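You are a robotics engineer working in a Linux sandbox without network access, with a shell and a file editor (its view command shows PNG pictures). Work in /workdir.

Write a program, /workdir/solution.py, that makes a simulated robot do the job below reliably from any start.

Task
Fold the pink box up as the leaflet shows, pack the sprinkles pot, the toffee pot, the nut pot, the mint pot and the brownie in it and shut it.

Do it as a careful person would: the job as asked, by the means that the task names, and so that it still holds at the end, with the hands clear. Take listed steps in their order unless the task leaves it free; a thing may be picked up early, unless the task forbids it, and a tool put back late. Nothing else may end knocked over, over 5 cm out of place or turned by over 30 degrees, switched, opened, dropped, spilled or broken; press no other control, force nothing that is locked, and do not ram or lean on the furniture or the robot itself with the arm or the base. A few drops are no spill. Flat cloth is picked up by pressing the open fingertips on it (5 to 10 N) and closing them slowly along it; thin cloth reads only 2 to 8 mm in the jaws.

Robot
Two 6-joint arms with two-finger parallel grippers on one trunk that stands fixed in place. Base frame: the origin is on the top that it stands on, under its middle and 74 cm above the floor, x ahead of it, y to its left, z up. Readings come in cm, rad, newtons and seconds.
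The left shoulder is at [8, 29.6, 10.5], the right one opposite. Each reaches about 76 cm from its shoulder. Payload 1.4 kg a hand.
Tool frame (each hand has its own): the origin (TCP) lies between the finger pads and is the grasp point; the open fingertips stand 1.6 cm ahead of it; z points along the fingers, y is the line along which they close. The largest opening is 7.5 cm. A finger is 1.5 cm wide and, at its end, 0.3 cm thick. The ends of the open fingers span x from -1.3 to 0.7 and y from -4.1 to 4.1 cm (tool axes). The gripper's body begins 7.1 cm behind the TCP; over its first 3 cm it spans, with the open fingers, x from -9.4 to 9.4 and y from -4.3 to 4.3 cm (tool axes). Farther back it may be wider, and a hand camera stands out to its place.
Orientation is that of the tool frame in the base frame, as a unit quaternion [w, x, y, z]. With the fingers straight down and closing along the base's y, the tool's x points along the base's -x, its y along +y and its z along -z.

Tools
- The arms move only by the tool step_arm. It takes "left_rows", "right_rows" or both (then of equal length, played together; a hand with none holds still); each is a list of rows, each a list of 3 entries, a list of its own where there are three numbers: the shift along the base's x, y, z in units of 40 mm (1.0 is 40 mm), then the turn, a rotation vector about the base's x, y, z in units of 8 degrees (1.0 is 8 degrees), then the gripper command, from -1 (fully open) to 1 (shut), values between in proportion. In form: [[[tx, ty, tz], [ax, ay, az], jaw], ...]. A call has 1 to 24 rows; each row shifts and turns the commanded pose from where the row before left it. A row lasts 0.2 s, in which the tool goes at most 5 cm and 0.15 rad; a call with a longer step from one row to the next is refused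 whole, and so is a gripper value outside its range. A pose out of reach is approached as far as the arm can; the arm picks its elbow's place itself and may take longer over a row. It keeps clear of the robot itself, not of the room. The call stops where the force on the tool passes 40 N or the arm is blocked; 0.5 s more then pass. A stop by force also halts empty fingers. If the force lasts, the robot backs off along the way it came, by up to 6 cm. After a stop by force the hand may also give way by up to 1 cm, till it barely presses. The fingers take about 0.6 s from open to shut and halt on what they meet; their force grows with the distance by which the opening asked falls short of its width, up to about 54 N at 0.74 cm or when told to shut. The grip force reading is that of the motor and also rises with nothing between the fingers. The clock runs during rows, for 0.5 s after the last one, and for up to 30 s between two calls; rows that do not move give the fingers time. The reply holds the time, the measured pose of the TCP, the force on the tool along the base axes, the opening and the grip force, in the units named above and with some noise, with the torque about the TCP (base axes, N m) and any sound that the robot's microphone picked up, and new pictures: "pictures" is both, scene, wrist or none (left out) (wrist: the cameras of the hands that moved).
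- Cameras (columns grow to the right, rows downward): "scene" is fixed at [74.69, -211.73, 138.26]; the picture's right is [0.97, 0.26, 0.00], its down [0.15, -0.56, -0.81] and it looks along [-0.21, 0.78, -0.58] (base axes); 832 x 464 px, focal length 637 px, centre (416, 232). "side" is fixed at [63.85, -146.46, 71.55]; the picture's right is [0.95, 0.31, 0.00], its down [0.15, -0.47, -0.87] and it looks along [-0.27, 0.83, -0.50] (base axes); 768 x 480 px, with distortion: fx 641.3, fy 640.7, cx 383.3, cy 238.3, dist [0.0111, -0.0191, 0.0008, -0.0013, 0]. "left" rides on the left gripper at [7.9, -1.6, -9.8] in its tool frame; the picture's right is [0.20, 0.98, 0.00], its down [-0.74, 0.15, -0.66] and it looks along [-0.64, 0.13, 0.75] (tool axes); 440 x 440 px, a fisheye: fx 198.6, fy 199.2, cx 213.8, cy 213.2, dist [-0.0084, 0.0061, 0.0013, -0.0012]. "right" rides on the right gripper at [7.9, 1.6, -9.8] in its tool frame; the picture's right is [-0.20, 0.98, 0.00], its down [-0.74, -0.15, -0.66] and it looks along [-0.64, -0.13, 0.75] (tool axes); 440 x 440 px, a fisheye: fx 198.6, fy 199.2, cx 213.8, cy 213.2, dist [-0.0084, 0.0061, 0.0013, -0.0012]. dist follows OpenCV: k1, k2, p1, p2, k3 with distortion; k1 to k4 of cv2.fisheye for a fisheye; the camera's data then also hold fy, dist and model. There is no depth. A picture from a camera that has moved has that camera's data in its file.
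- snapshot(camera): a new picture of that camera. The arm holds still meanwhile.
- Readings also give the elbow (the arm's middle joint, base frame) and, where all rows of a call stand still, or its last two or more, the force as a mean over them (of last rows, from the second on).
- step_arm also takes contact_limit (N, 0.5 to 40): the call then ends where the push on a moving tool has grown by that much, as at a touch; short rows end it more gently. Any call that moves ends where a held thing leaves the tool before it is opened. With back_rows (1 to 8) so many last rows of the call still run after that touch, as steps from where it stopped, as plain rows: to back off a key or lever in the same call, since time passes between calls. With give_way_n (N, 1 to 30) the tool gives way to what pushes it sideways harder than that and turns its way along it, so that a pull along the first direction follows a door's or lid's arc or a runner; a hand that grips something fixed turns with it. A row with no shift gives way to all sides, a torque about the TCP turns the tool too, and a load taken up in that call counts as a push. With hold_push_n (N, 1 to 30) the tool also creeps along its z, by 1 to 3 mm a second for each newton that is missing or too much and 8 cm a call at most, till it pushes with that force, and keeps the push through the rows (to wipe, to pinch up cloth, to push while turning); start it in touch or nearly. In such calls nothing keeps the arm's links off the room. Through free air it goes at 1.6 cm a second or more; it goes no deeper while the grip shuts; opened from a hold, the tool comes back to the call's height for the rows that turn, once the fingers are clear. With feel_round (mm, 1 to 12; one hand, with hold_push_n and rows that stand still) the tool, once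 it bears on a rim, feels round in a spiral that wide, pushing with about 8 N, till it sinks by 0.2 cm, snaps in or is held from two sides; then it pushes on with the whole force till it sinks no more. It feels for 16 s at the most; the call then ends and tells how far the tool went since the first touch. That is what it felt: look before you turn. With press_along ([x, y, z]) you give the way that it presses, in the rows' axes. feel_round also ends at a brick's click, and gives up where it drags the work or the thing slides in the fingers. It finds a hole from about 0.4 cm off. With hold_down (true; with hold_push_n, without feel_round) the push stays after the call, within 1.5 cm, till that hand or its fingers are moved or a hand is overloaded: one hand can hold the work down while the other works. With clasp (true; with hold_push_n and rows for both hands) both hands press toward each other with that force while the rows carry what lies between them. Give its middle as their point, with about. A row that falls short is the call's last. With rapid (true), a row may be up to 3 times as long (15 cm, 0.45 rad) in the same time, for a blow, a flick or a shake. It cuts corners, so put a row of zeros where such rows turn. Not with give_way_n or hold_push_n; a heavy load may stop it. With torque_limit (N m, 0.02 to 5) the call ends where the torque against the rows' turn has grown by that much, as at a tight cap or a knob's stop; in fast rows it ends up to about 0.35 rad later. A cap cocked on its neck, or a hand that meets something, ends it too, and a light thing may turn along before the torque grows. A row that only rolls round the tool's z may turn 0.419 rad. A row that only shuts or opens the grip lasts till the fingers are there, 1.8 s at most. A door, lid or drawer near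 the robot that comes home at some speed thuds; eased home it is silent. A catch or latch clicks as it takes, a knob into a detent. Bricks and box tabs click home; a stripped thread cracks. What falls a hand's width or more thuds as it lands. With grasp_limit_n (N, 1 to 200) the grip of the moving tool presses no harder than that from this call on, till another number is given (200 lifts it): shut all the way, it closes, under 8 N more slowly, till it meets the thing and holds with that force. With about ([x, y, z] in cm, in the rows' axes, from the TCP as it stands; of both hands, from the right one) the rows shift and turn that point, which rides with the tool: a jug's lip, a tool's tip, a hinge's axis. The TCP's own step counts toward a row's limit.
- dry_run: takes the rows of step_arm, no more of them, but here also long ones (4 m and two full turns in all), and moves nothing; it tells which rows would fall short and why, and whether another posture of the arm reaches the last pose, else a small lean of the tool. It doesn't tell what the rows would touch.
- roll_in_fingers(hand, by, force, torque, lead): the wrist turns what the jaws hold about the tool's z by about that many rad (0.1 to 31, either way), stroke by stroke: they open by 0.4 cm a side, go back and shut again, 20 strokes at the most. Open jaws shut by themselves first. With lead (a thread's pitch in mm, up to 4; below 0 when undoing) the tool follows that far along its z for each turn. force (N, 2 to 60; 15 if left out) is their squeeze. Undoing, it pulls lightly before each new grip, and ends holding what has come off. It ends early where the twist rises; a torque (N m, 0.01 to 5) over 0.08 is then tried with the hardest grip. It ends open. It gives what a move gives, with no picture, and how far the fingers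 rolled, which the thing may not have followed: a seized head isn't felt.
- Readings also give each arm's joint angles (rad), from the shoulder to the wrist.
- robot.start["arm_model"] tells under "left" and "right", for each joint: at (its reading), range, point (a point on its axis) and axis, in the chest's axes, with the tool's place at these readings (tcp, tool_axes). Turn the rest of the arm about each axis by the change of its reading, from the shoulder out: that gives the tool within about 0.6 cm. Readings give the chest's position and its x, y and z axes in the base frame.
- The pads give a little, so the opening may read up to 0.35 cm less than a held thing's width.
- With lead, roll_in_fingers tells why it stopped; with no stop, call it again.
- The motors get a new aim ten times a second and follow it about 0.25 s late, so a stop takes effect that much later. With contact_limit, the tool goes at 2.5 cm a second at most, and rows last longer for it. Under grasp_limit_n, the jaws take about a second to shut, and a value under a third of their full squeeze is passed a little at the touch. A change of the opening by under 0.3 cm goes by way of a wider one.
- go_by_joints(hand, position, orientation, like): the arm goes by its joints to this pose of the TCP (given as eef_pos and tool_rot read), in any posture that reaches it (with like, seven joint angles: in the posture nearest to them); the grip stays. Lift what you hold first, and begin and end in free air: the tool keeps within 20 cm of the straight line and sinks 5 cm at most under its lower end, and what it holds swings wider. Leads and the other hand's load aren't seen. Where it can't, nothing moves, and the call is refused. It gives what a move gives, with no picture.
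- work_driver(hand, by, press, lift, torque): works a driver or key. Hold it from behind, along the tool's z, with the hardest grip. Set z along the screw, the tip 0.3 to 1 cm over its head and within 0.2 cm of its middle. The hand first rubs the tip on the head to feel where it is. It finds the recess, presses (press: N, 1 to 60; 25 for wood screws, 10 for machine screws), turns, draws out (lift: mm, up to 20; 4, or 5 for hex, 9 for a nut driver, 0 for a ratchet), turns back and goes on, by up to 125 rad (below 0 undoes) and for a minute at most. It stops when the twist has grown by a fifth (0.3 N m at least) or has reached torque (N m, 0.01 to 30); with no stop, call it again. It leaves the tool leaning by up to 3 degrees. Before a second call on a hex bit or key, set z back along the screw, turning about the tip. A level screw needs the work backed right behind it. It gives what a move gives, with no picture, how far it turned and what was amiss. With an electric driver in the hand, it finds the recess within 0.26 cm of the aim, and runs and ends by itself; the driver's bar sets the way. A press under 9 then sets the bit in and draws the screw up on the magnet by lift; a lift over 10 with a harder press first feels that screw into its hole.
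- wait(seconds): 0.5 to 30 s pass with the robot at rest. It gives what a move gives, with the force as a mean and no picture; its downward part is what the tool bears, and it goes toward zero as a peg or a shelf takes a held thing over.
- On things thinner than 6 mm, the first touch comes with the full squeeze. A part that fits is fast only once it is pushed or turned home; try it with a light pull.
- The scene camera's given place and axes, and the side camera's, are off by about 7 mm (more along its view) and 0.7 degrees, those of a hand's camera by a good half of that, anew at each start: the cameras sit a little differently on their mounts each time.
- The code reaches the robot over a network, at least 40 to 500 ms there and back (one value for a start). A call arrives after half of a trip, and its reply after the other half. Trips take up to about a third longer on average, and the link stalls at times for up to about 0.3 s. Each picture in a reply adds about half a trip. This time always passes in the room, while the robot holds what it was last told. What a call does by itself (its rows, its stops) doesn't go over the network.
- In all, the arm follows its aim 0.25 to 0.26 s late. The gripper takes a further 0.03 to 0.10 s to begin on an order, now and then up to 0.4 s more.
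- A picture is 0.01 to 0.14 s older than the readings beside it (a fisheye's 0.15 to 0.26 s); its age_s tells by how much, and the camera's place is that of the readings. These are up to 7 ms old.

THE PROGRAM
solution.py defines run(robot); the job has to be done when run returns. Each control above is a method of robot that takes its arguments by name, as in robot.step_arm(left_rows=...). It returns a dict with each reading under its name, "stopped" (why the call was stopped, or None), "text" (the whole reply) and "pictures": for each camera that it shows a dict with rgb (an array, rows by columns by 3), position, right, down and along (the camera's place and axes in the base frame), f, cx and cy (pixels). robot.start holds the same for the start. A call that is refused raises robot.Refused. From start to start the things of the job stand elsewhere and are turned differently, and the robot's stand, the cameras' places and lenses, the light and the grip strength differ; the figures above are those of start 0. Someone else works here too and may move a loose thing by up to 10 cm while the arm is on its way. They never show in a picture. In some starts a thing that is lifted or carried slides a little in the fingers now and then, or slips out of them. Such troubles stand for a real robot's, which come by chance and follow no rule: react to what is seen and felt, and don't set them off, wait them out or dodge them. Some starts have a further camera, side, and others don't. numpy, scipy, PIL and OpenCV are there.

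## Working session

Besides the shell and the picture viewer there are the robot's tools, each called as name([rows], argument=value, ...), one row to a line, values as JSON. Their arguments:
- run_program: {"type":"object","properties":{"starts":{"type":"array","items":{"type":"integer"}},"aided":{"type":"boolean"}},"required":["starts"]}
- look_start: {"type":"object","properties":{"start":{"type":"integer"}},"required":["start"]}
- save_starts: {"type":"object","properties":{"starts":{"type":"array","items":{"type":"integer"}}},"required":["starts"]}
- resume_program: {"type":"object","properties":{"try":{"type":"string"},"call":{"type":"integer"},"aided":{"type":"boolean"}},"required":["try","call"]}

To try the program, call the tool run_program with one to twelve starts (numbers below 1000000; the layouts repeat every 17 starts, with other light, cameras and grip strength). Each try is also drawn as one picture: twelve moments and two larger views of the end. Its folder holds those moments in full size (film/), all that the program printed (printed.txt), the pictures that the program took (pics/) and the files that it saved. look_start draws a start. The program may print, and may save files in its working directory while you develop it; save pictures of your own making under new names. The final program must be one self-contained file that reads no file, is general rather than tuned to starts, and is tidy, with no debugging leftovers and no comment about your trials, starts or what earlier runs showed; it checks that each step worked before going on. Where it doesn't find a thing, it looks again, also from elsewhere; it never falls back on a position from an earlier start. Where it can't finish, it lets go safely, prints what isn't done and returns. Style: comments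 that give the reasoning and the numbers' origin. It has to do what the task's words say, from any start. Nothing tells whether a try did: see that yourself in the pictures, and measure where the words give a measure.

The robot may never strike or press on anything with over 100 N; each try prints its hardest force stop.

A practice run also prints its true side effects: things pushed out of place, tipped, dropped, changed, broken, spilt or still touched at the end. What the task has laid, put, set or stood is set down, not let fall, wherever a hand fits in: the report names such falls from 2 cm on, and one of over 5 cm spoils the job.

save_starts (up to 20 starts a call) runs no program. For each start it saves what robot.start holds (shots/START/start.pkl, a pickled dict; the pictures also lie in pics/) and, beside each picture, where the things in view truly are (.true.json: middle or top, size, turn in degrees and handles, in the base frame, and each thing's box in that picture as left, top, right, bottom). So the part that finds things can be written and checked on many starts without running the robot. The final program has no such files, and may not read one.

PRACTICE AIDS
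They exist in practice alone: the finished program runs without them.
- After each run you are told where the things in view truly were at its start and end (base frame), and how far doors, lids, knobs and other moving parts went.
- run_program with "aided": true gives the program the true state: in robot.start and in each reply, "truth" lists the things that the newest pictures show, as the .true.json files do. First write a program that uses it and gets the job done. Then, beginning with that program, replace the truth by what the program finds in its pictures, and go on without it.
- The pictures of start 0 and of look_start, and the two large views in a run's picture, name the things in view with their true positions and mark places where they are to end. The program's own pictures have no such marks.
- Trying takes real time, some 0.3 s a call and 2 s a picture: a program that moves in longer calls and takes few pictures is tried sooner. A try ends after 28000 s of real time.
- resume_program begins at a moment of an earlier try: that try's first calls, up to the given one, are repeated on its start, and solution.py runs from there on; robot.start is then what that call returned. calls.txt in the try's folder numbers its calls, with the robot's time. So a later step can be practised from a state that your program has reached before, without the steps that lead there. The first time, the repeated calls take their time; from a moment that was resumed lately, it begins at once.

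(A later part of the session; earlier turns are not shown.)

```bash
cd /workdir && cat src/30_fold.py
```

```text
# ---------------------------------------------------------------- looking at the box
def between(a, b, n=6):
    """Even steps from one place of the box to another."""
    turn = wrap(bearing(b[1][:, 0]) - bearing(a[1][:, 0]))
    return [(a[0] + (b[0] - a[0]) * t, rot(Z, turn * t) @ a[1]) for t in np.arange(1, n + 1) / n]


def stands(h, box, cm=2.5):
    """Whether the box is at this place, give or take so much at its middle and at the lid's end."""
    return all(np.linalg.norm(h.at(0, y, 0) - box[0] - y * box[1][:, 1]) < cm for y in (0, 22))


def upright(p, tilt=0.0, roll=0.0):
    """Fingers down and tilted outward, camera toward the shoulder."""
    return rot(np.cross(outward(p), Z), tilt) @ frame(-Z, -outward(p)) @ rot(Z, roll)


def glance(h, x, y, z, roll=0.0, over=8.0):
    """A picture with the fingers over this point of the box."""
    p = h.at(x, y, z); h.travel(*hover(p, upright(p, 0 if roll else 12, roll), 0), 7.5, over=over, grasp_limit_n=200)
    return h.view()


def agreement(fits):
    """How much of the model's edges does show, over the least that a true fit gives (so 1 and more is good)."""
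    fits = [f for f in fits if f]
    if not fits: return 0
    hit, plain = (np.concatenate([f[key] for f in fits]) for key in ('hit', 'plain'))
    # A true fit finds 70 % of the outline against the table and 45 % of the rest, a false one 15 %.
    each = [f['hit'].mean() / 0.22 for f in fits if len(f['hit']) > 80]
    return min(each + [(hit * (1 + plain)).sum() / max(40, np.where(plain, 1.2, 0.28).sum())])


def choose_place(h, views, boxes, **unsure):
    """Put the box where its edges fit these views best, beginning from each of these places; if none fits, at the first."""
    x, P, tried = h.x, h.P, []
    for box in boxes:
        h.x, h.P = x.copy(), P.copy(); h.put(box); good = agreement(h.study(views, (1.5, 4), **unsure))
        tried.append((good, h.box()) if good > 0.9 else (0, box))
    h.x, h.P = x, P; h.put(max(tried, key=lambda t: t[0])[1]); DBG('   SEARCHED', np.array([t[0] for t in tried]))


def locate(h, views, moved, least=1.0, **unsure):
    """Fit the box to these views. If it is not where it was left, search the pink in them and in the scene camera's. Returns whether it was there."""
    h.expect(**{name: guesses[0] for name, guesses in unsure.items()}); x, P = h.x.copy(), h.P.copy()
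    if agreement(h.study(views, moved, **unsure)) > least: return True
    h.x, h.P = x, P; scene = View(h.picture(h.robot.snapshot(camera='scene')['pictures']['scene']))
    choose_place(h, views[-1:], pink_places(views[-1:] + [scene], h.angles, h.box(), 21, 100), **unsure); h.loosen(1.0, 3)
    return False


def look(h, y, z=11.0, moved=(1.0, 2.0), **unsure):
    """Look at the box from its left and from its right: one view alone leaves a wall's angle open."""
    h.expect(**{name: guesses[0] for name, guesses in unsure.items()})
    # A box that does not stand quite level never fits well, so the later looks ask less.
    for again, least in enumerate((1, 0.85, 0.65)):
        first = math.copysign(70, joints(*h.pose())[0][5])
        views = [glance(h, 0, y, z + 2 * again, roll) for roll in (first, -first)]
        if locate(h, views, moved, least, **unsure): return views
    raise GiveUp('the box is not to be seen')


def room(h, poses, enough=0.3):
    """How far these poses keep the joints from their stops (rad), and the hand from the table, the leaflet and the other arm (10 cm count as 1)."""
    least = min(enough, *[min(margin(p, R), (p[2] + (BODY @ R[2]).min() - 0.7) / 5, (h.off_leaflet(p + HULL @ R.T).min() - 1) / 10) for p, R, *_ in poses])
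    return least if least < -0.15 else min(least, *[(h.off_other(p, R) - 1.5) / 10 for p, R, *_ in poses[::max(1, len(poses) // 5)]])


def best(h, plans, avoid=None):
    """Of several lists of poses, the index of the one that leaves the most room, also to these points; of equal ones, the first."""
    def spared(plan): return 1 if avoid is None else min(off_hand(avoid, p, R).min() for p, R, *_ in plan) / 8
    rooms = [min(room(h, plan), spared(plan)) - 0.05 * i / len(plans) for i, plan in enumerate(plans)]; DBG('plan', where(), int(np.argmax(rooms)), round(max(rooms), 2))
    return int(np.argmax(rooms))


# ---------------------------------------------------------------- side walls
# The fingertips begin to bear so far ahead of the TCP.
REACH = 1.7


def pinch_ear(h, side, press, lean):
    """One finger holds the side wall down with this force, the other takes the ear's end and tilts it up. At a lean of -2.3 degrees both bear alike."""
    name = 'earF' + 'LR'[side > 0]; angle = h.angles[name]; top = 44 - angle
    o, u = h.at(side * 10.8, -8.8, 0), h.dir(-Y); axis = np.cross(u, Z)
    def pose(cam, pitch, at, z, lean, gap, press=0.0):
        R = rot(axis, lean) @ rot(-u * np.sign(cam @ axis), pitch) @ frame(-Z, cam)
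        tip = o + at * u + Z * (z + 0.45 * abs(R[2, 0]) + max(0, 0.3 * math.sin(math.radians(lean))))
        return loaded(tip + gap / 2 * rot(axis, lean) @ u - REACH * R[:, 2], R, -press * Z, tip)
    ways = [(h.dir(c * X), pitch) for pitch in (0, 8, -8, 16, -16) for c in (-side, side)]
    way = ways[best(h, [[pose(*w, -1, 4, -3, 7.4), pose(*w, -1, 0, top, 6)] for w in ways])]
    p, R = pose(*way, -1, 1.3 + 5 * math.sin(math.radians(angle)), -3, 7.45)
    h.travel(p + 1.5 * Z, R, 7.45, over=7); h.settle(p, R)
    h.go(*pose(*way, -1, 0, lean, 7.45, press), speed=0.5, trimmed=True)
    # The ear is 5.92 cm long. A light squeeze makes its end stick on the pad, and leaves the other finger where it is.
    h.go(*pose(*way, -1.2, 0, lean, 1 + 5.92 * math.cos(math.radians(angle)), press), 0, rest=3, grasp_limit_n=11 + press / 3, trimmed=True)
    gap = min(h.opening, 7)
    h.move([(*pose(*way, -1 + 0.6 * t, 0.35, top * t, gap - 0.8 * t, 12), 0) for t in (0.2, 0.4, 0.6, 0.8, 1)], turn=8, trimmed=True)
    p, R = h.pose(); h.go(p - 0.5 * R[:, 2] + 0.3 * Z, R, 7.5, grasp_limit_n=200)
    h.go(p - 3 * R[:, 2] + 3 * Z)


def lift_side(h, side, to):
    """Clamp the raised ear across its two edges: it is a lever for the side wall, and a handle for the blank."""
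    wall, ear = 'side' + 'LR'[side > 0], 'earF' + 'LR'[side > 0]
    p = (side * 11.33, -8.8 - 3.5 * math.cos(math.radians(h.angles[ear])), 2.2)
    grips = [rot(-X, pitch) @ frame(-Z, Y) for pitch in (8, 14, 2, 20)]
    R = grips[best(h, [[h.on(wall, p, R), h.on(wall, p, R, to, **{wall: 62})] for R in grips])]
    q, Q = h.on(wall, p, R)
    h.travel(q + 3 * Z, Q, 6.5, over=7); h.settle(q + 0.4 * Z, Q, within=0.2)
    h.go(q, Q, trimmed=True); h.go(None, None, 0, rest=2, grasp_limit_n=40, trimmed=True)
    if not stands(h, to, 0.1):
        h.move([(*h.on(wall, p, R, b), 0) for b in between(h.box(), to)], speed=1.5, turn=4, trimmed=True); h.put(to)
    # From 62 degrees the wall springs back to about 26, where a finger fits under its edge.
    h.move([(*h.on(wall, p, R, **{wall: a}), 0) for a in (10, 20, 30, 40, 50, 62, 50, 40, 30)], turn=6, trimmed=True)
    h.go(None, None, 6.5, grasp_limit_n=200, trimmed=True)
    q, Q = h.pose(); h.go(q - 5 * Q[:, 2])


# From a panel's crease to its free edge.
WIDTH = {'side': 5.15, 'wing': 4.35, 'flap': 4.2}


def astride(name, along, pitch, cam, wall, hand, gap, depth=2.1):
    """A pose on the flat parent panel: the jaws lie astride this panel's free edge, turned about its crease by `hand`,
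    and the outer pad's tip touches the panel, which is turned by `wall`, so deep below that edge."""
    at, axis = axis_of(name); out = np.cross(Z, axis)
    R = rot(axis, hand) @ frame(rot(Z, pitch) @ -out, cam * axis)
    tip = at + along * axis + rot(axis, wall) @ ((WIDTH[name[:4]] - depth) * out - CARD / 2 * Z)
    return tip + rot(axis, hand) @ Z * gap / 2 - REACH * R[:, 2], R


# The hand's lean and gap while the outer finger goes over the crease to the one that presses on the card; by the angle that the panel then has.
FLATTEN = {65: (10, 6.8), 70: (20, 6.1), 95: (30, 5.4), 115: (32, 4.7), 130: (32, 4.0), 143: (32, 3.2),
           157: (29, 2.4), 161: (25, 2.15), 165: (21, 1.9), 171: (12, 1.9)}


def flatten(h, name, spots, peak):
    """Fold an upright panel to this angle, nearly flat on its parent: one finger holds that down, just beyond the panel's sweep."""
    at, axis = axis_of(name); out = np.cross(Z, axis); width = WIDTH[name[:4]]; c, B = h.box()
    anchor = min(width + 0.8, 7.0 - width * math.cos(math.radians(h.angles[name])))
    def pose(along, pitch, cam, lean, gap, z=0.0, press=0.0):
        R = rot(axis, lean) @ rot(out, pitch) @ frame(-Z, cam * axis)
        tip = at + along * axis - anchor * out + Z * (CARD / 2 + z + 0.45 * abs(R[2, 0]) + 0.3 * math.sin(math.radians(lean)))
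        p = tip + gap / 2 * rot(axis, lean) @ out - REACH * R[:, 2]
        return (*loaded(c + B @ p, B @ R, -press * B @ (Z + 0.1 * out), c + B @ tip), gap)
    way = [w for angle, w in FLATTEN.items() if angle <= peak and not 0 < w[1] - FLATTEN[peak][1] < 0.4]
    grips = [(np.array([*spot, 0]) @ axis, pitch, cam) for spot in spots for pitch in (0, 10, -10, 20, -20) for cam in (1, -1)]
    grip = grips[best(h, [[pose(*g, 0, 7.5, 6)] + [pose(*g, *w) for w in way] for g in grips])]
    h.travel(*pose(*grip, 0, 7.5, 9), grasp_limit_n=25); h.settle(*pose(*grip, 0, 7.5, 0.8), within=0.2, speed=2)
    h.go(*pose(*grip, 0, 7.5, 0, 16), rest=1, trimmed=True)
    for w in way:
        h.go(*pose(*grip, *w, 0, 20), turn=8, trimmed=True)
    PEEK(h)
    h.move([], rest=3)
    # A panel that is let back slowly rests about 5 degrees steeper than one that snaps back.
    h.move([pose(*grip, *w, 0, 16) for w in way[-2::-1]] + [pose(*grip, 0, 7.5, 0, 8), pose(*grip, 0, 7.5, 9)], turn=8, trimmed=True)


def fold_side(h, side):
    """Clamp the half-raised side wall and fold it flat on the base, since it springs back by about 75 degrees."""
    wall = 'side' + 'LR'[side > 0]
    up = [(a, a, CARD) for a in np.linspace(45, 153, 11)]
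    def pose(grip, *how): return h.on('base', *astride(wall, *grip, *how))
    grips = [(side * 3.2, side * pitch, -side) for pitch in (15, 22, 30, 38)]
    grip = grips[best(h, [[pose(g, 45, 45, 3, -0.6)] + [pose(g, *w) for w in up] for g in grips])]
    # The lower finger goes in just under the wall's edge.
    q, Q = pose(grip, 45, 45, CARD); normal = h.dir(-side, 0, 1) / math.sqrt(2); gap = 4.0
    edge = h.on(wall, (side * 13.8, 0, 0), Q)[0]
    start = q + normal * ((edge - q) @ normal - 0.5 + gap / 2) + 0.4 * Q[:, 2]
    h.travel(start - 4 * Q[:, 2], Q, gap, over=7); h.settle(start - 3 * Q[:, 2], Q, within=0.2)
    h.go(start, Q, speed=1.5, trimmed=True)
    h.move([(start + (q - start) / 2, Q, 2.0), (q, Q, 0)], speed=0.5, grasp_limit_n=40, trimmed=True); h.grip(40)
    h.move([(*pose(grip, *w), 0) for w in up + up[-2:3:-1]], turn=6, trimmed=True)
    h.go(None, None, 3, grasp_limit_n=200, trimmed=True)
    q, Q = h.pose(); h.go(q - 5 * Q[:, 2])


def tipped(box, hinge, degrees):
    """The box's pose when it is turned about the crease at this y, which stays on the table."""
    c, B = box; at = c + B @ [0, hinge, 0]; H = rot(B[:, 0], degrees)
    return at + H @ (c - at), H @ B


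def carry(h, *stations, spots=(0, -5, 5), depth=2.6):
    """Hold the box by a side wall and take it through these poses, each a list of small steps."""
    plans = []
    for side in (-1, 1):
        wall = 'side' + 'LR'[side > 0]
        for y in spots:
            for pitch in (10, 25, 18, -5, -20, -25):
                for cam in (Y, -Y):
                    p, R = (side * (13.8 + REACH - depth), y, CARD / 2), frame(rot(Z, side * pitch) @ (-side * X), cam)
                    plans.append([h.on(wall, p, R, b) for b in [h.box()] + sum(stations, [])])
    (q, Q), *way = plans[best(h, plans)]
    h.travel(q - (depth + 1) * Q[:, 2], Q, 3.5, grasp_limit_n=200); h.go(q, Q, speed=1.5)
    h.grip(200)
    # Gripped card reads 0.17 to 0.27 cm.
    if h.opening < 0.08: raise Stopped('the jaws have missed the side wall')
    for steps in stations:
        h.move([(*w, 0) for w in way[:len(steps)]], speed=1.5, turn=4, rest=1); way = way[len(steps):]
    h.put(stations[-1][-1])
    h.go(None, None, 3)
    q, Q = h.pose(); h.go(q - (depth + 2.4) * Q[:, 2])


# ---------------------------------------------------------------- the second hand
def call_helper(g, h, x, y):
    """Bring the other hand over this point of the box, and let it see the box for itself."""
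    h.draw_in(h.plan.waiting[0]); g.hear(h); g.draw_in(bearing(g.at(-x, y, 0) - SHOULDER))
    views = [g.view()]
    for back, z in ((8, 14), (2, 10.5)):
        p = g.at(-x, y, z); p -= back * outward(p)
        g.travel(*hover(p, upright(p, 20), 0), over=7); views.append(g.view())
    g.learn_mount(views); g.grey = colour_cast(views); x, P = g.x.copy(), g.P.copy()
    if agreement(g.study(views, (0, 0))) < 0.8:
        g.x, g.P = x, P
        raise Stopped('the other hand does not find the box')


def hold_down(g, h, x, y, force=14):
    """The other hand presses on this point of the card, so that the box stays where it is."""
    call_helper(g, h, x, y)
    tip = g.at(-x, y, CARD)
    # At 36 degrees the fingers' backs, which taper by 33, still clear the card.
    R = upright(tip, 36); p = tip - min(FINGERS[:4] @ R.T, key=lambda q: q[2])
    g.move([(p + 6.5 * Z, R, 0), (p + 2.5 * Z, R, 0)], speed=2, grasp_limit_n=200); g.note_lag()
    g.go(p, R, speed=0.7, trimmed=True); g.go(*loaded(p, R, -force * Z, tip), speed=0.7, turn=2, rest=2, trimmed=True)


def let_go(g):
    """Ease off first, or the soft arm would drag the card along."""
    p, R = g.pose(); g.go(p + 0.5 * Z, R, speed=1.0, turn=3); g.go(p + 7 * Z, R); g.draw_in()


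# ---------------------------------------------------------------- ears
# The edges of the shut fingers in tool axes, from the tip 5 cm up, as the hand's camera shows them.
FINGERS = np.array([(x, side * (0.3 + 0.2 * d), 1.6 - d) for d in np.arange(0, 5.1, 0.25)
                    for x in (-0.7 - 0.65 * d, 0.7 + 0.08 * d) for side in (-1, 1)])


def touch(point, push, R, depth):
    """The TCP's place when the shut fingers, reaching so far below this point of an upright card's
    top edge, touch it from behind; and the slope of the side that touches."""
    rim = (FINGERS - TIP * Z) @ R.T
    near = (rim[rim[:, 2] < depth] @ push).max()
    return point - depth * Z - near * push - TIP * R[:, 2], (near - (rim[:4] @ push).max()) / depth


def fold_ear(h, side, end, peak):
    """Push the ear round with the shut fingers, far past square."""
    ear, wall = 'ear' + 'FB'[end > 0] + 'LR'[side > 0], 'side' + 'LR'[side > 0]; start = h.angles[ear]
    def path(tilt, roll, swing):
        way, slopes = [], []
        for a in (start - 16, *np.linspace(start, peak, 12)):
            # The push ends as on a wall at 73 degrees: farther out it would bend the wall's crease open again.
            point, A = h.on(ear, (side * 13.5, end * 13.1, 0), np.eye(3), **{ear: a, wall: np.interp(a, (110, peak), (h.angles[wall], 73))})
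            R = upright(point, tilt, roll + side * end * swing * (a - peak / 2))
            p, slope = touch(point, unit(A[:, 2] * [1, 1, 0]), R, 2.4)
            way.append((p, R)); slopes.append(slope)
        return room(h, [(way[0][0] + 3.5 * Z, way[0][1])] + way, 0.2) - 0.2 * np.mean(slopes[4:]) - 0.0005 * abs(tilt), way
    _, way = max((path(tilt, roll, swing) for tilt in (-10, 0, 10, 20, 30) for roll in (-80, -40, 0, 40, 80) for swing in (-0.4, 0, 0.4)), key=lambda w: w[0])
    p, R = way[0]
    h.travel(p + 3.5 * Z, R, 0, grasp_limit_n=200)
    h.move([(*q, 0) for q in way], speed=1.5, rest=1); h.trim(*way[-1], speed=1)
    h.move([(*q, 0) for q in way[-2:5:-1]] + [(*hover(*way[6], 7), 0)], speed=2)


# ---------------------------------------------------------------- the front wall
def across(h, y, z, gap, lean, push=(0.0, 0.0), pitch=22):
    """Jaws along the box, with the tip of the leading pad at this place and pushing so hard (y, z)."""
    R = h.box()[1] @ rot(X, lean) @ rot(-Y, pitch) @ frame(-Z, -X); tip = h.at(0.3, y, z + 0.17)
    ahead = h.dir(rot(X, lean) @ Y)
    return (*loaded(tip - gap / 2 * ahead - REACH * R[:, 2], R, h.dir(0, *push), tip), gap)


def on_front(panel, y, z, front, top=0.0, inner=0.0):
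    """Where this point of the flat blank's middle line gets to, and the normal of the panel's outside."""
    Rs, ts = placements(dict(front=front, top=top, inner=inner)); k = NAMES.index(panel)
    return Rs[k] @ [0, y, z] + ts[k], -Rs[k][:, 2]


def square_side(h, side, y=-6.0):
    """Push a side wall upright and let it come back slowly: the crease's friction then keeps it as steep as it can rest."""
    wall = 'side' + 'LR'[side > 0]
    def path(tilt, roll):
        way, slopes = [], []
        for a in np.linspace(52, 104, 7):
            point, _ = h.on(wall, (side * 13.8, y, 0), np.eye(3), **{wall: a}); R = upright(point, tilt, roll)
            p, slope = touch(point, h.dir(-side * X), R, 1.4)
            way.append((p, R, 0)); slopes.append(slope)
        return room(h, [(way[0][0] + 3.5 * Z, way[0][1])] + way, 0.2) - 0.2 * np.mean(slopes) - 0.0005 * abs(tilt), way
    _, way = max((path(tilt, roll) for tilt in (-30, -20, -10, 0, 10, 20) for roll in range(-100, 101, 20)), key=lambda w: w[0])
    p, R, _ = way[0]
    h.travel(p + 3.5 * Z, R, 0, grasp_limit_n=200)
    h.move(way, speed=1.5, rest=1)
    h.move(way[-2:1:-1], speed=0.2); PEEK(h)
    h.withdraw(0, 5)


class SideHold:
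    """The other hand holds its near side wall and presses it on the table; its readings tell if the box slides."""
    def __init__(s, g, y=3.5):
        s.g, s.y, s.p = g, y, (-(13.8 + REACH - 2.8), y, CARD / 2)
        grips = [frame(rot(Z, -pitch) @ X, cam) for pitch in (30, 35, 25) for cam in (Y, -Y)]
        s.R = grips[best(g, [[g.on('sideL', s.p, R), g.on('sideL', s.p, R, sideL=90)] for R in grips])]
        q, Q = g.on('sideL', s.p, s.R)
        g.travel(q - 4 * Q[:, 2], Q, 4.0, grasp_limit_n=200); g.go(q, Q, speed=1.5); g.note_lag()
        g.go(q, Q, 0, rest=2, trimmed=True); s.stand(g.angles['sideL'])

    def stand(s, degrees, force=24):
        """Hold the wall at this angle."""
        g = s.g; way = [g.on('sideL', s.p, s.R, sideL=a) for a in np.linspace(g.angles['sideL'], degrees, 4)[1:]]
        g.move([(*loaded(*w, -force * Z, g.at(-8.65, s.y, 0)), 0) for w in way], speed=1.0, turn=4, rest=1, trimmed=True)
        g.expect(2, sideL=degrees)

    def crease(s, h):
        """The point of the wall's crease under the jaws, and the crease's bearing, as the first hand sees them."""
        s.g.read(h.reply); p, R = s.g.pose(); R = R @ s.R.T
        return MIRROR @ (p + R @ [-8.65 - s.p[0], 0, 0]), bearing(MIRROR @ R[:, 1])

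    def tie(s, h): s.tied = h.box(), s.crease(h)

    def follow(s, h):
        """Move the first hand's model of the box by as much as the held wall has moved since they were tied."""
        ((c, B), (p0, a0)), (p, a) = s.tied, s.crease(h); H = rot(Z, a - a0)
        h.put((p + H @ (c - p0), H @ B)); DBG('      follow', B.T @ (h.box()[0] - c), round(a - a0, 1))


def roll_front(h, hold):
    """Push the front wall up against the side that the other hand holds, press the inner wall over the ears, and squeeze the two together."""
    gap = 4.1
    def under(front, lean, gap, more=0.0):
        """The leading finger's back under the free edge of the flat front panels, which stand at this angle."""
        edge, _ = on_front('inner', -19.8, 0, front); ahead, down = rot(X, lean) @ Y, rot(X, lean) @ -Z
        depth = min(1.5, (edge[2] - 0.55 - gap * ahead[2]) / -down[2])
        tip = edge + depth * down - (0.3 + 0.2 * depth) * ahead + more * Y
        return across(h, tip[1], tip[2], gap, lean)
    def on_inner(bend):
        """Where the fingertip bears on the inner wall. Of the fold's two creases, the outer one gives first."""
        top = min(0.85 * bend, 85)
        return on_front('inner', np.interp(bend, (40, 90, 180), (-18.3, -18.7, -18.4)), 0, 90.5, top, bend - top)[0]
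    def over(ahead, down):
        """The fingertip as far ahead as for the one bend, and as far down as for the other."""
        lean = max(3, 18 - ahead / 5)
        return across(h, on_inner(ahead)[1] - 0.3 * np.clip((100 - ahead) / 20, 0, 1), on_inner(down)[2], gap if ahead < 60 else 5.2, lean)
    def bent():
        """How far the fingertip has got round the fold."""
        p, R = h.pose(); c, B = h.box(); tip = B.T @ (p + REACH * R[:, 2] - c) + (h.opening / 2 + 0.3) * Y
        return math.degrees(math.atan2(tip[1] + 9.15, tip[2] - 5.5))
    def step(pose): h.track([pose], most=36); hold.follow(h)
    def bend_to(goal):
        for _ in range(14):
            bend = max(0, bent()); DBG('      bend', round(bend))
            if bend > goal: return
            step(over(bend + 18, bend + np.interp(bend, (30, 80), (4, 14))))
        raise Stopped('the inner wall does not go over')
    hold.tie(h); start = h.angles['front']; p, R, _ = under(start, 24, 0, -1.5)
    h.travel(p + 0.3 * Z, R, 0, over=9)
    for front, lean, opening in ((start, 24, 0), (start / 2 + 23, 23, 0), (46, 22, 0), (58, 20, gap), (72, 20, gap)): step(under(front, lean, opening))
    # The held side goes upright only now: earlier its ear would lock the front wall under it.
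    PEEK(h); hold.stand(95); h.read(hold.g.reply); hold.follow(h); PEEK(h)
    step(under(82, 20, gap)); step(over(0, 0)); bend_to(84)
    # The fold has pushed the free side's ear into the tray, where it would wedge the wall. Rocking lets it slide back.
    for stroke in range(9):
        bias = h.bias; h.press([over(72, 72)], speed=0.6); h.bias = bias; h.press([over(96, 96)], speed=0.6)
        if stroke > 1 and h.force[2] < 10: break
    bend_to(97)
    g = hold.g; p, R = g.pose(); g.go(p, R, speed=1, turn=3); g.go(None, None, 2.5); PEEK(h)
    for bend in (112, 126, 140):
        tip = on_inner(bend); h.track([across(h, tip[1], tip[2], tip[1] + 9.45, 0)], most=38, grasp_limit_n=40); PEEK(h)
    for force in (20, 26, 30, 26, 30):
        for z in (2.0, 1.5): h.track([across(h, -6.7, z, 2.7, 0)], most=38, grasp_limit_n=200)
        # The tabs ride over the base to their slots and lift the fold as they do, so the hand must not bear down yet.
        p, R = h.pose(); h.go(p, R, rest=1); h.grip(200); PEEK(h)
        # The jaws have drawn the box to where its front, at y = -9.3, lies on the outer pad.
        p, R = h.pose(); c, B = h.box(); h.put((c + B[:, 1] * ((p - c) @ B[:, 1] + 9.3 - max(0.97, h.opening) / 2), B))
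        # Two walls and an ear are 0.97 cm thick.
        if h.opening > 1.25: continue
        # Rocked about the fold's outer corner, the inner fingertip draws the inner wall down, and the tabs into their slots.
        h.grip(30); h.note_lag(); z = (h.pose()[0] - across(h, -8.33, 0, 0.97, 0)[0])[2]
        for lean, down in ((0, force), (7, force), (14, force), (0, 0)):
            t = math.radians(lean); p, R, _ = across(h, -8.33, z - 0.97 * math.sin(t), 0.97 * math.cos(t) + 3.9 * math.sin(t), -lean, (0, -down))
            h.press([(p, R, 0)], speed=0.5, turn=3, rest=1); PEEK(h)
        # A wall that has not caught springs open and bears on both pads.
        h.press([(None, None, 1.7)], rest=2, grasp_limit_n=200); PEEK(h)
        if h.squeeze < 1.2: break
    else: raise Stopped('the tabs do not catch in their slots')
    h.go(None, None, 4); h.withdraw(0, 6); PEEK(h)


def seat_tabs(h):
    """Press on the fold's inner crease till both tabs are heard to click into their slots."""
    for y, force in ((-8.5, 24), (-8.3, 28), (-8.7, 28), (-8.1, 30), (-8.5, 32), (-8.9, 30)):
        if h.clicks + h.other.clicks >= 2: break
        h.settle(*across(h, y, 6.2, 0, 0), within=0.1, speed=1.5); h.go(*across(h, y, 5.3, 0, 0), speed=0.5, trimmed=True)
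        h.press([across(h, y, 5.45, 0, 0, (0, -force))], speed=0.5, turn=2, rest=2); PEEK(h)
        h.go(*across(h, y, 5.6, 0, 0), speed=0.5, turn=2, trimmed=True); h.withdraw(0, 2)
    return h.clicks + h.other.clicks >= 2
```

```bash
cd /workdir && cat src/50_job.py
```

```text
# ---------------------------------------------------------------- the job
def get_clear(h):
    """Set down what is held, let go, and lift both hands off whatever they touch."""
    for hand in (h.other, h):
        if hand.holds():
            p, R = hand.pose(); heights = np.linspace(max(0, p[2] - 2.4), 0, 7); hand.descend(p - heights[0] * Z, R, heights, may_stop=True)
        if lowest(*hand.pose()) < 9:
            hand.go(*hand.pose(), min(7.5, hand.opening + 1.3), rest=1, grasp_limit_n=200, may_stop=True)
            # Along the fingers, unless the other arm is in the way.
            if hand.withdraw(3, 7, may_stop=True): hand.withdraw(0, 7, may_stop=True)
    if radius(h.other.pose()[0]) > 32: h.other.draw_in()


def attempt(h, step, *more, **options):
    """Whether a step ran to its end. If not, the hands are clear again."""
    try:
        step(h, *more, **options)
        return True
    except Stopped as why:
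        print(f'{step.__name__} was stopped: {why}'); TRACE(); PEEK(h); get_clear(h)
        return False


def work(h, name, steps, good, least, y, z=11.0, moved=(1.0, 2.0), **unsure):
    """Do one step (function and arguments) after the other and look, till this crease rests at a good angle. Less than the least will not do."""
    for step in steps:
        if h.angles[name] > good: return
        attempt(h, *step); look(h, y, z, moved, **unsure)
    if h.angles[name] < least: raise GiveUp(f'the crease {name} rests at only {h.angles[name]:.0f} degrees')


def bring(h, goal, via=None, y=-2, **options):
    """Slide the box to this place."""
    for _ in range(4):
        if stands(h, goal): return
        attempt(h, carry, between(h.box(), via, 3) + between(via, goal) if via else between(h.box(), goal), **options); via = None
        look(h, y, 11.5, (1.5, 3), **{wall: (h.angles[wall],) for wall in ('sideL', 'sideR') if h.angles['inner'] < 45})
    if not stands(h, goal, 4): raise GiveUp('the box cannot be moved')


def side_walls(h):
    """No finger gets under flat card. So an ear is pinched up, the wall is lifted by that ear, and only then folded."""
    look(h, -4, 9); to = h.plan.walls
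    # The ear that lies about 36 cm from the shoulder is the easier to reach; it is the handle that takes the blank to its place.
    def trouble(ear): return abs(radius(ear) - 36) + 2 * max(0, 13 - h.off_leaflet(ear))
    first = min((-1, 1), key=lambda side: trouble(h.at(side * 11, -12, 0)))
    for side in (first, -first):
        wall, ear = 'side' + 'LR'[side > 0], 'earF' + 'LR'[side > 0]
        # The table's height is known only to a few mm, so the pinch is varied till it takes.
        for press, lean in ((5, -3), (9, -4), (5, -3.5), (0, -3)) * 3:
            if h.angles[wall] > 15: break
            if h.angles[ear] > 15:
                attempt(h, lift_side, side, h.box() if stands(h, to) else to)
                look(h, -4, 9, **{wall: (26, 10, 0), ear: (h.angles[ear],)})
            else:
                attempt(h, pinch_ear, side, press, lean); unsure = {ear: (20, 5, 35)}
                if not locate(h, [glance(h, side * 6, -9, 9, over=6)], (1, 2), **unsure): look(h, -4, 9, **unsure)
        if h.angles[wall] < 15: raise GiveUp('a side wall cannot be lifted')
    for side, n in ((-1, 'L'), (1, 'R')):
        work(h, 'side' + n, [(fold_side, side)] * 3, 64, 58, -2, **{'side' + n: (80, 50, 25), 'earF' + n: (-2, 15), 'earB' + n: (-2,)})


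def ears(h):
    """Fold the four ears in, while the other hand holds the lid down."""
    names = {'ear' + 'FB'[end > 0] + 'LR'[side > 0]: (side, end) for end in (1, -1) for side in (-1, 1)}
    def fold_ears(h):
        hold_down(h.other, h, 2, 28)
        for ear, (side, end) in names.items():
            for _ in range(2):
                if h.angles[ear] > 78: break
                fold_ear(h, side, end, 178); wall = 'side' + ear[-1]
                look(h, end * 2 - 4, **{ear: (95, 60, 30, 0), wall: (h.angles[wall],)})
        let_go(h.other)
    for _ in range(3):
        bring(h, h.plan.ears)
        if not attempt(h, fold_ears): look(h, -4, moved=(1.5, 3), **{ear: (h.angles[ear], 95, 50) for ear in names})
        if min(h.angles[ear] for ear in names) > 72: return
    raise GiveUp('an ear does not stay folded in')


def tilt_front(h):
    """Tip the tray forward on the table: that bends the front wall's crease, and a finger then fits under its edge."""
    up = [tipped(h.plan.tilt, -9.15, a) for a in (9, 20, 30, 46)]
    carry(h, between(h.box(), h.plan.level, 3), up, up[-2::-1] + [h.plan.level], spots=(-5.5,), depth=3.5)


def roll(h):
    """Both hands roll the front wall over the ears and seat its tabs."""
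    g = h.other; call_helper(g, h, 6, 8); hold = SideHold(g)
    h.study([glance(h, -2, -13, 13, 60, over=11)], (0.5, 1), sideR=(70,))
    square_side(h, -1)
    roll_front(h, hold)
    h.expect(1.5, front=90, top=85, inner=95, sideL=89, sideR=89, earFL=90, earFR=90)
    if not seat_tabs(h): raise Stopped('the tabs do not click home')
    g.withdraw(4, 5, 4); g.make_way()
    h.expect(0.3, front=89.5, top=89, inner=91, sideL=89.5, sideR=89.5, earFL=90, earFR=90)


def front_wall(h):
    work(h, 'front', [(tilt_front,)] * 3, 9, 6, -4, 11, (1.5, 4), sideL=(72,), sideR=(72,), front=(15, 0))
    bring(h, h.plan.front, y=-6); SAVE('roll', h, h.other)
    if not attempt(h, roll): raise GiveUp('the front wall cannot be rolled over')


def tilt_lid(h):
    """Tip the tray backward on the table: that bends the back wall's crease, and the lid then stands off the table."""
    via, far = h.plan.way_out, h.plan.far; way = between(h.box(), far) if stands(h, far, 6) else between(h.box(), via) + between(via, far)
    carry(h, way, *tilt_back(far, 67), spots=(-3, -1, -5), depth=3.3)


def lid_edges(h):
    """Crease the back wall, and fold the flap and the wings so that they rest about square and go into the tray."""
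    look(h, -2, moved=(1.5, 3))
    if h.angles['back'] < 12: bring(h, h.plan.ears)
    work(h, 'back', [(tilt_lid,)] * 3, 12, 9, 20, 15, (1.5, 3), back=(18, 30, 0), lid=(0,)); SAVE('far', h, h.other)
    # The flap is finished first, since the hand that flattens it would meet an upright wing.
    for names in (['flap'], ['wingL', 'wingR']):
        for name in names:
            if not stands(h, h.plan.far, 4): bring(h, h.plan.far, y=18)
            work(h, name, [(fold_edge, name)] * 3, 45, 40, 24, 14, **{name: (64, 30, 0)}, back=(15,), lid=(0,))
        for name in names:
            spots = ((0, 0), (3, 0), (-3, 0)) if name == 'flap' else ((0, 23), (0, 26))
            # Only a flap that rests short of square holds the lid by its friction, so it is pressed down by degrees.
            peaks, good = ((157, 161, 165), 83.5) if name == 'flap' else ((171,) * 3, 90)
            work(h, name, [(flatten, name, spots, peak) for peak in peaks], good, 78, 24, 14, **{name: (88, 70)}, back=(15,))


def shut_lid(h):
    g = h.other; call_helper(g, h, 3, 12); start = g.angles['back'] + g.angles['lid']
    for _ in range(3):
        attempt(h, shut, start)
        if is_shut(h): return
    raise GiveUp('the lid does not stay shut')


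def packing(h):
    bring(h, h.plan.close, h.plan.way_back, 2, spots=BETWEEN_POTS); SAVE('there', h, h.other)
    pack(h)


# In the leaflet's order.
STEPS = ((park, 'making room for the box'), (side_walls, 'folding the side walls'), (ears, 'folding the ears in'), (front_wall, 'rolling the front wall over'),
         (lid_edges, 'folding the back wall, the flap and the wings'), (packing, 'packing the pots and the brownie'), (shut_lid, 'shutting the lid'))


def run(robot):
    right, left = Hand(robot, 'right'), Hand(robot, 'left'); right.other, left.other = left, right
    h, todo = right, list(STEPS)
    try:
        h = find_blank(right, left)
        while todo:
            # Each step goes on from the state that the box is in, so one that was stopped can be begun again.
            if not any(attempt(h, todo[0][0]) for _ in range(3)): raise GiveUp('the arm is stopped again and again')
            SAVE(todo[0][0].__name__, h, h.other)
            todo.pop(0)
        print('Done: the box is folded, packed and shut.')
    except (GiveUp, Stopped, robot.Refused) as why:
        print(f'Giving up, since {why}. Not done: {", ".join(words for _, words in todo)}.'); TRACE()
        try:
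            if h.leaflet: get_clear(h)
        except (Stopped, robot.Refused) as stop:
            print(f'The hands have let go, but cannot draw back: {stop}')
```

```bash
cd /workdir && python3 dev/final.py && wc solution.py && grep -nE "CHECK|SHOW|FIT\(|PEEK|TIPS|SAVE|TRACE|DBG|ROOM\(|open\(|truth" solution.py | head; cp solution.py final_1647.py
```

```text
unused []
2750 lines, longest 120
  2750  19207 128686 solution.py
652:        """Reading -> truth (sign 1), truth -> reading (sign -1)."""
```

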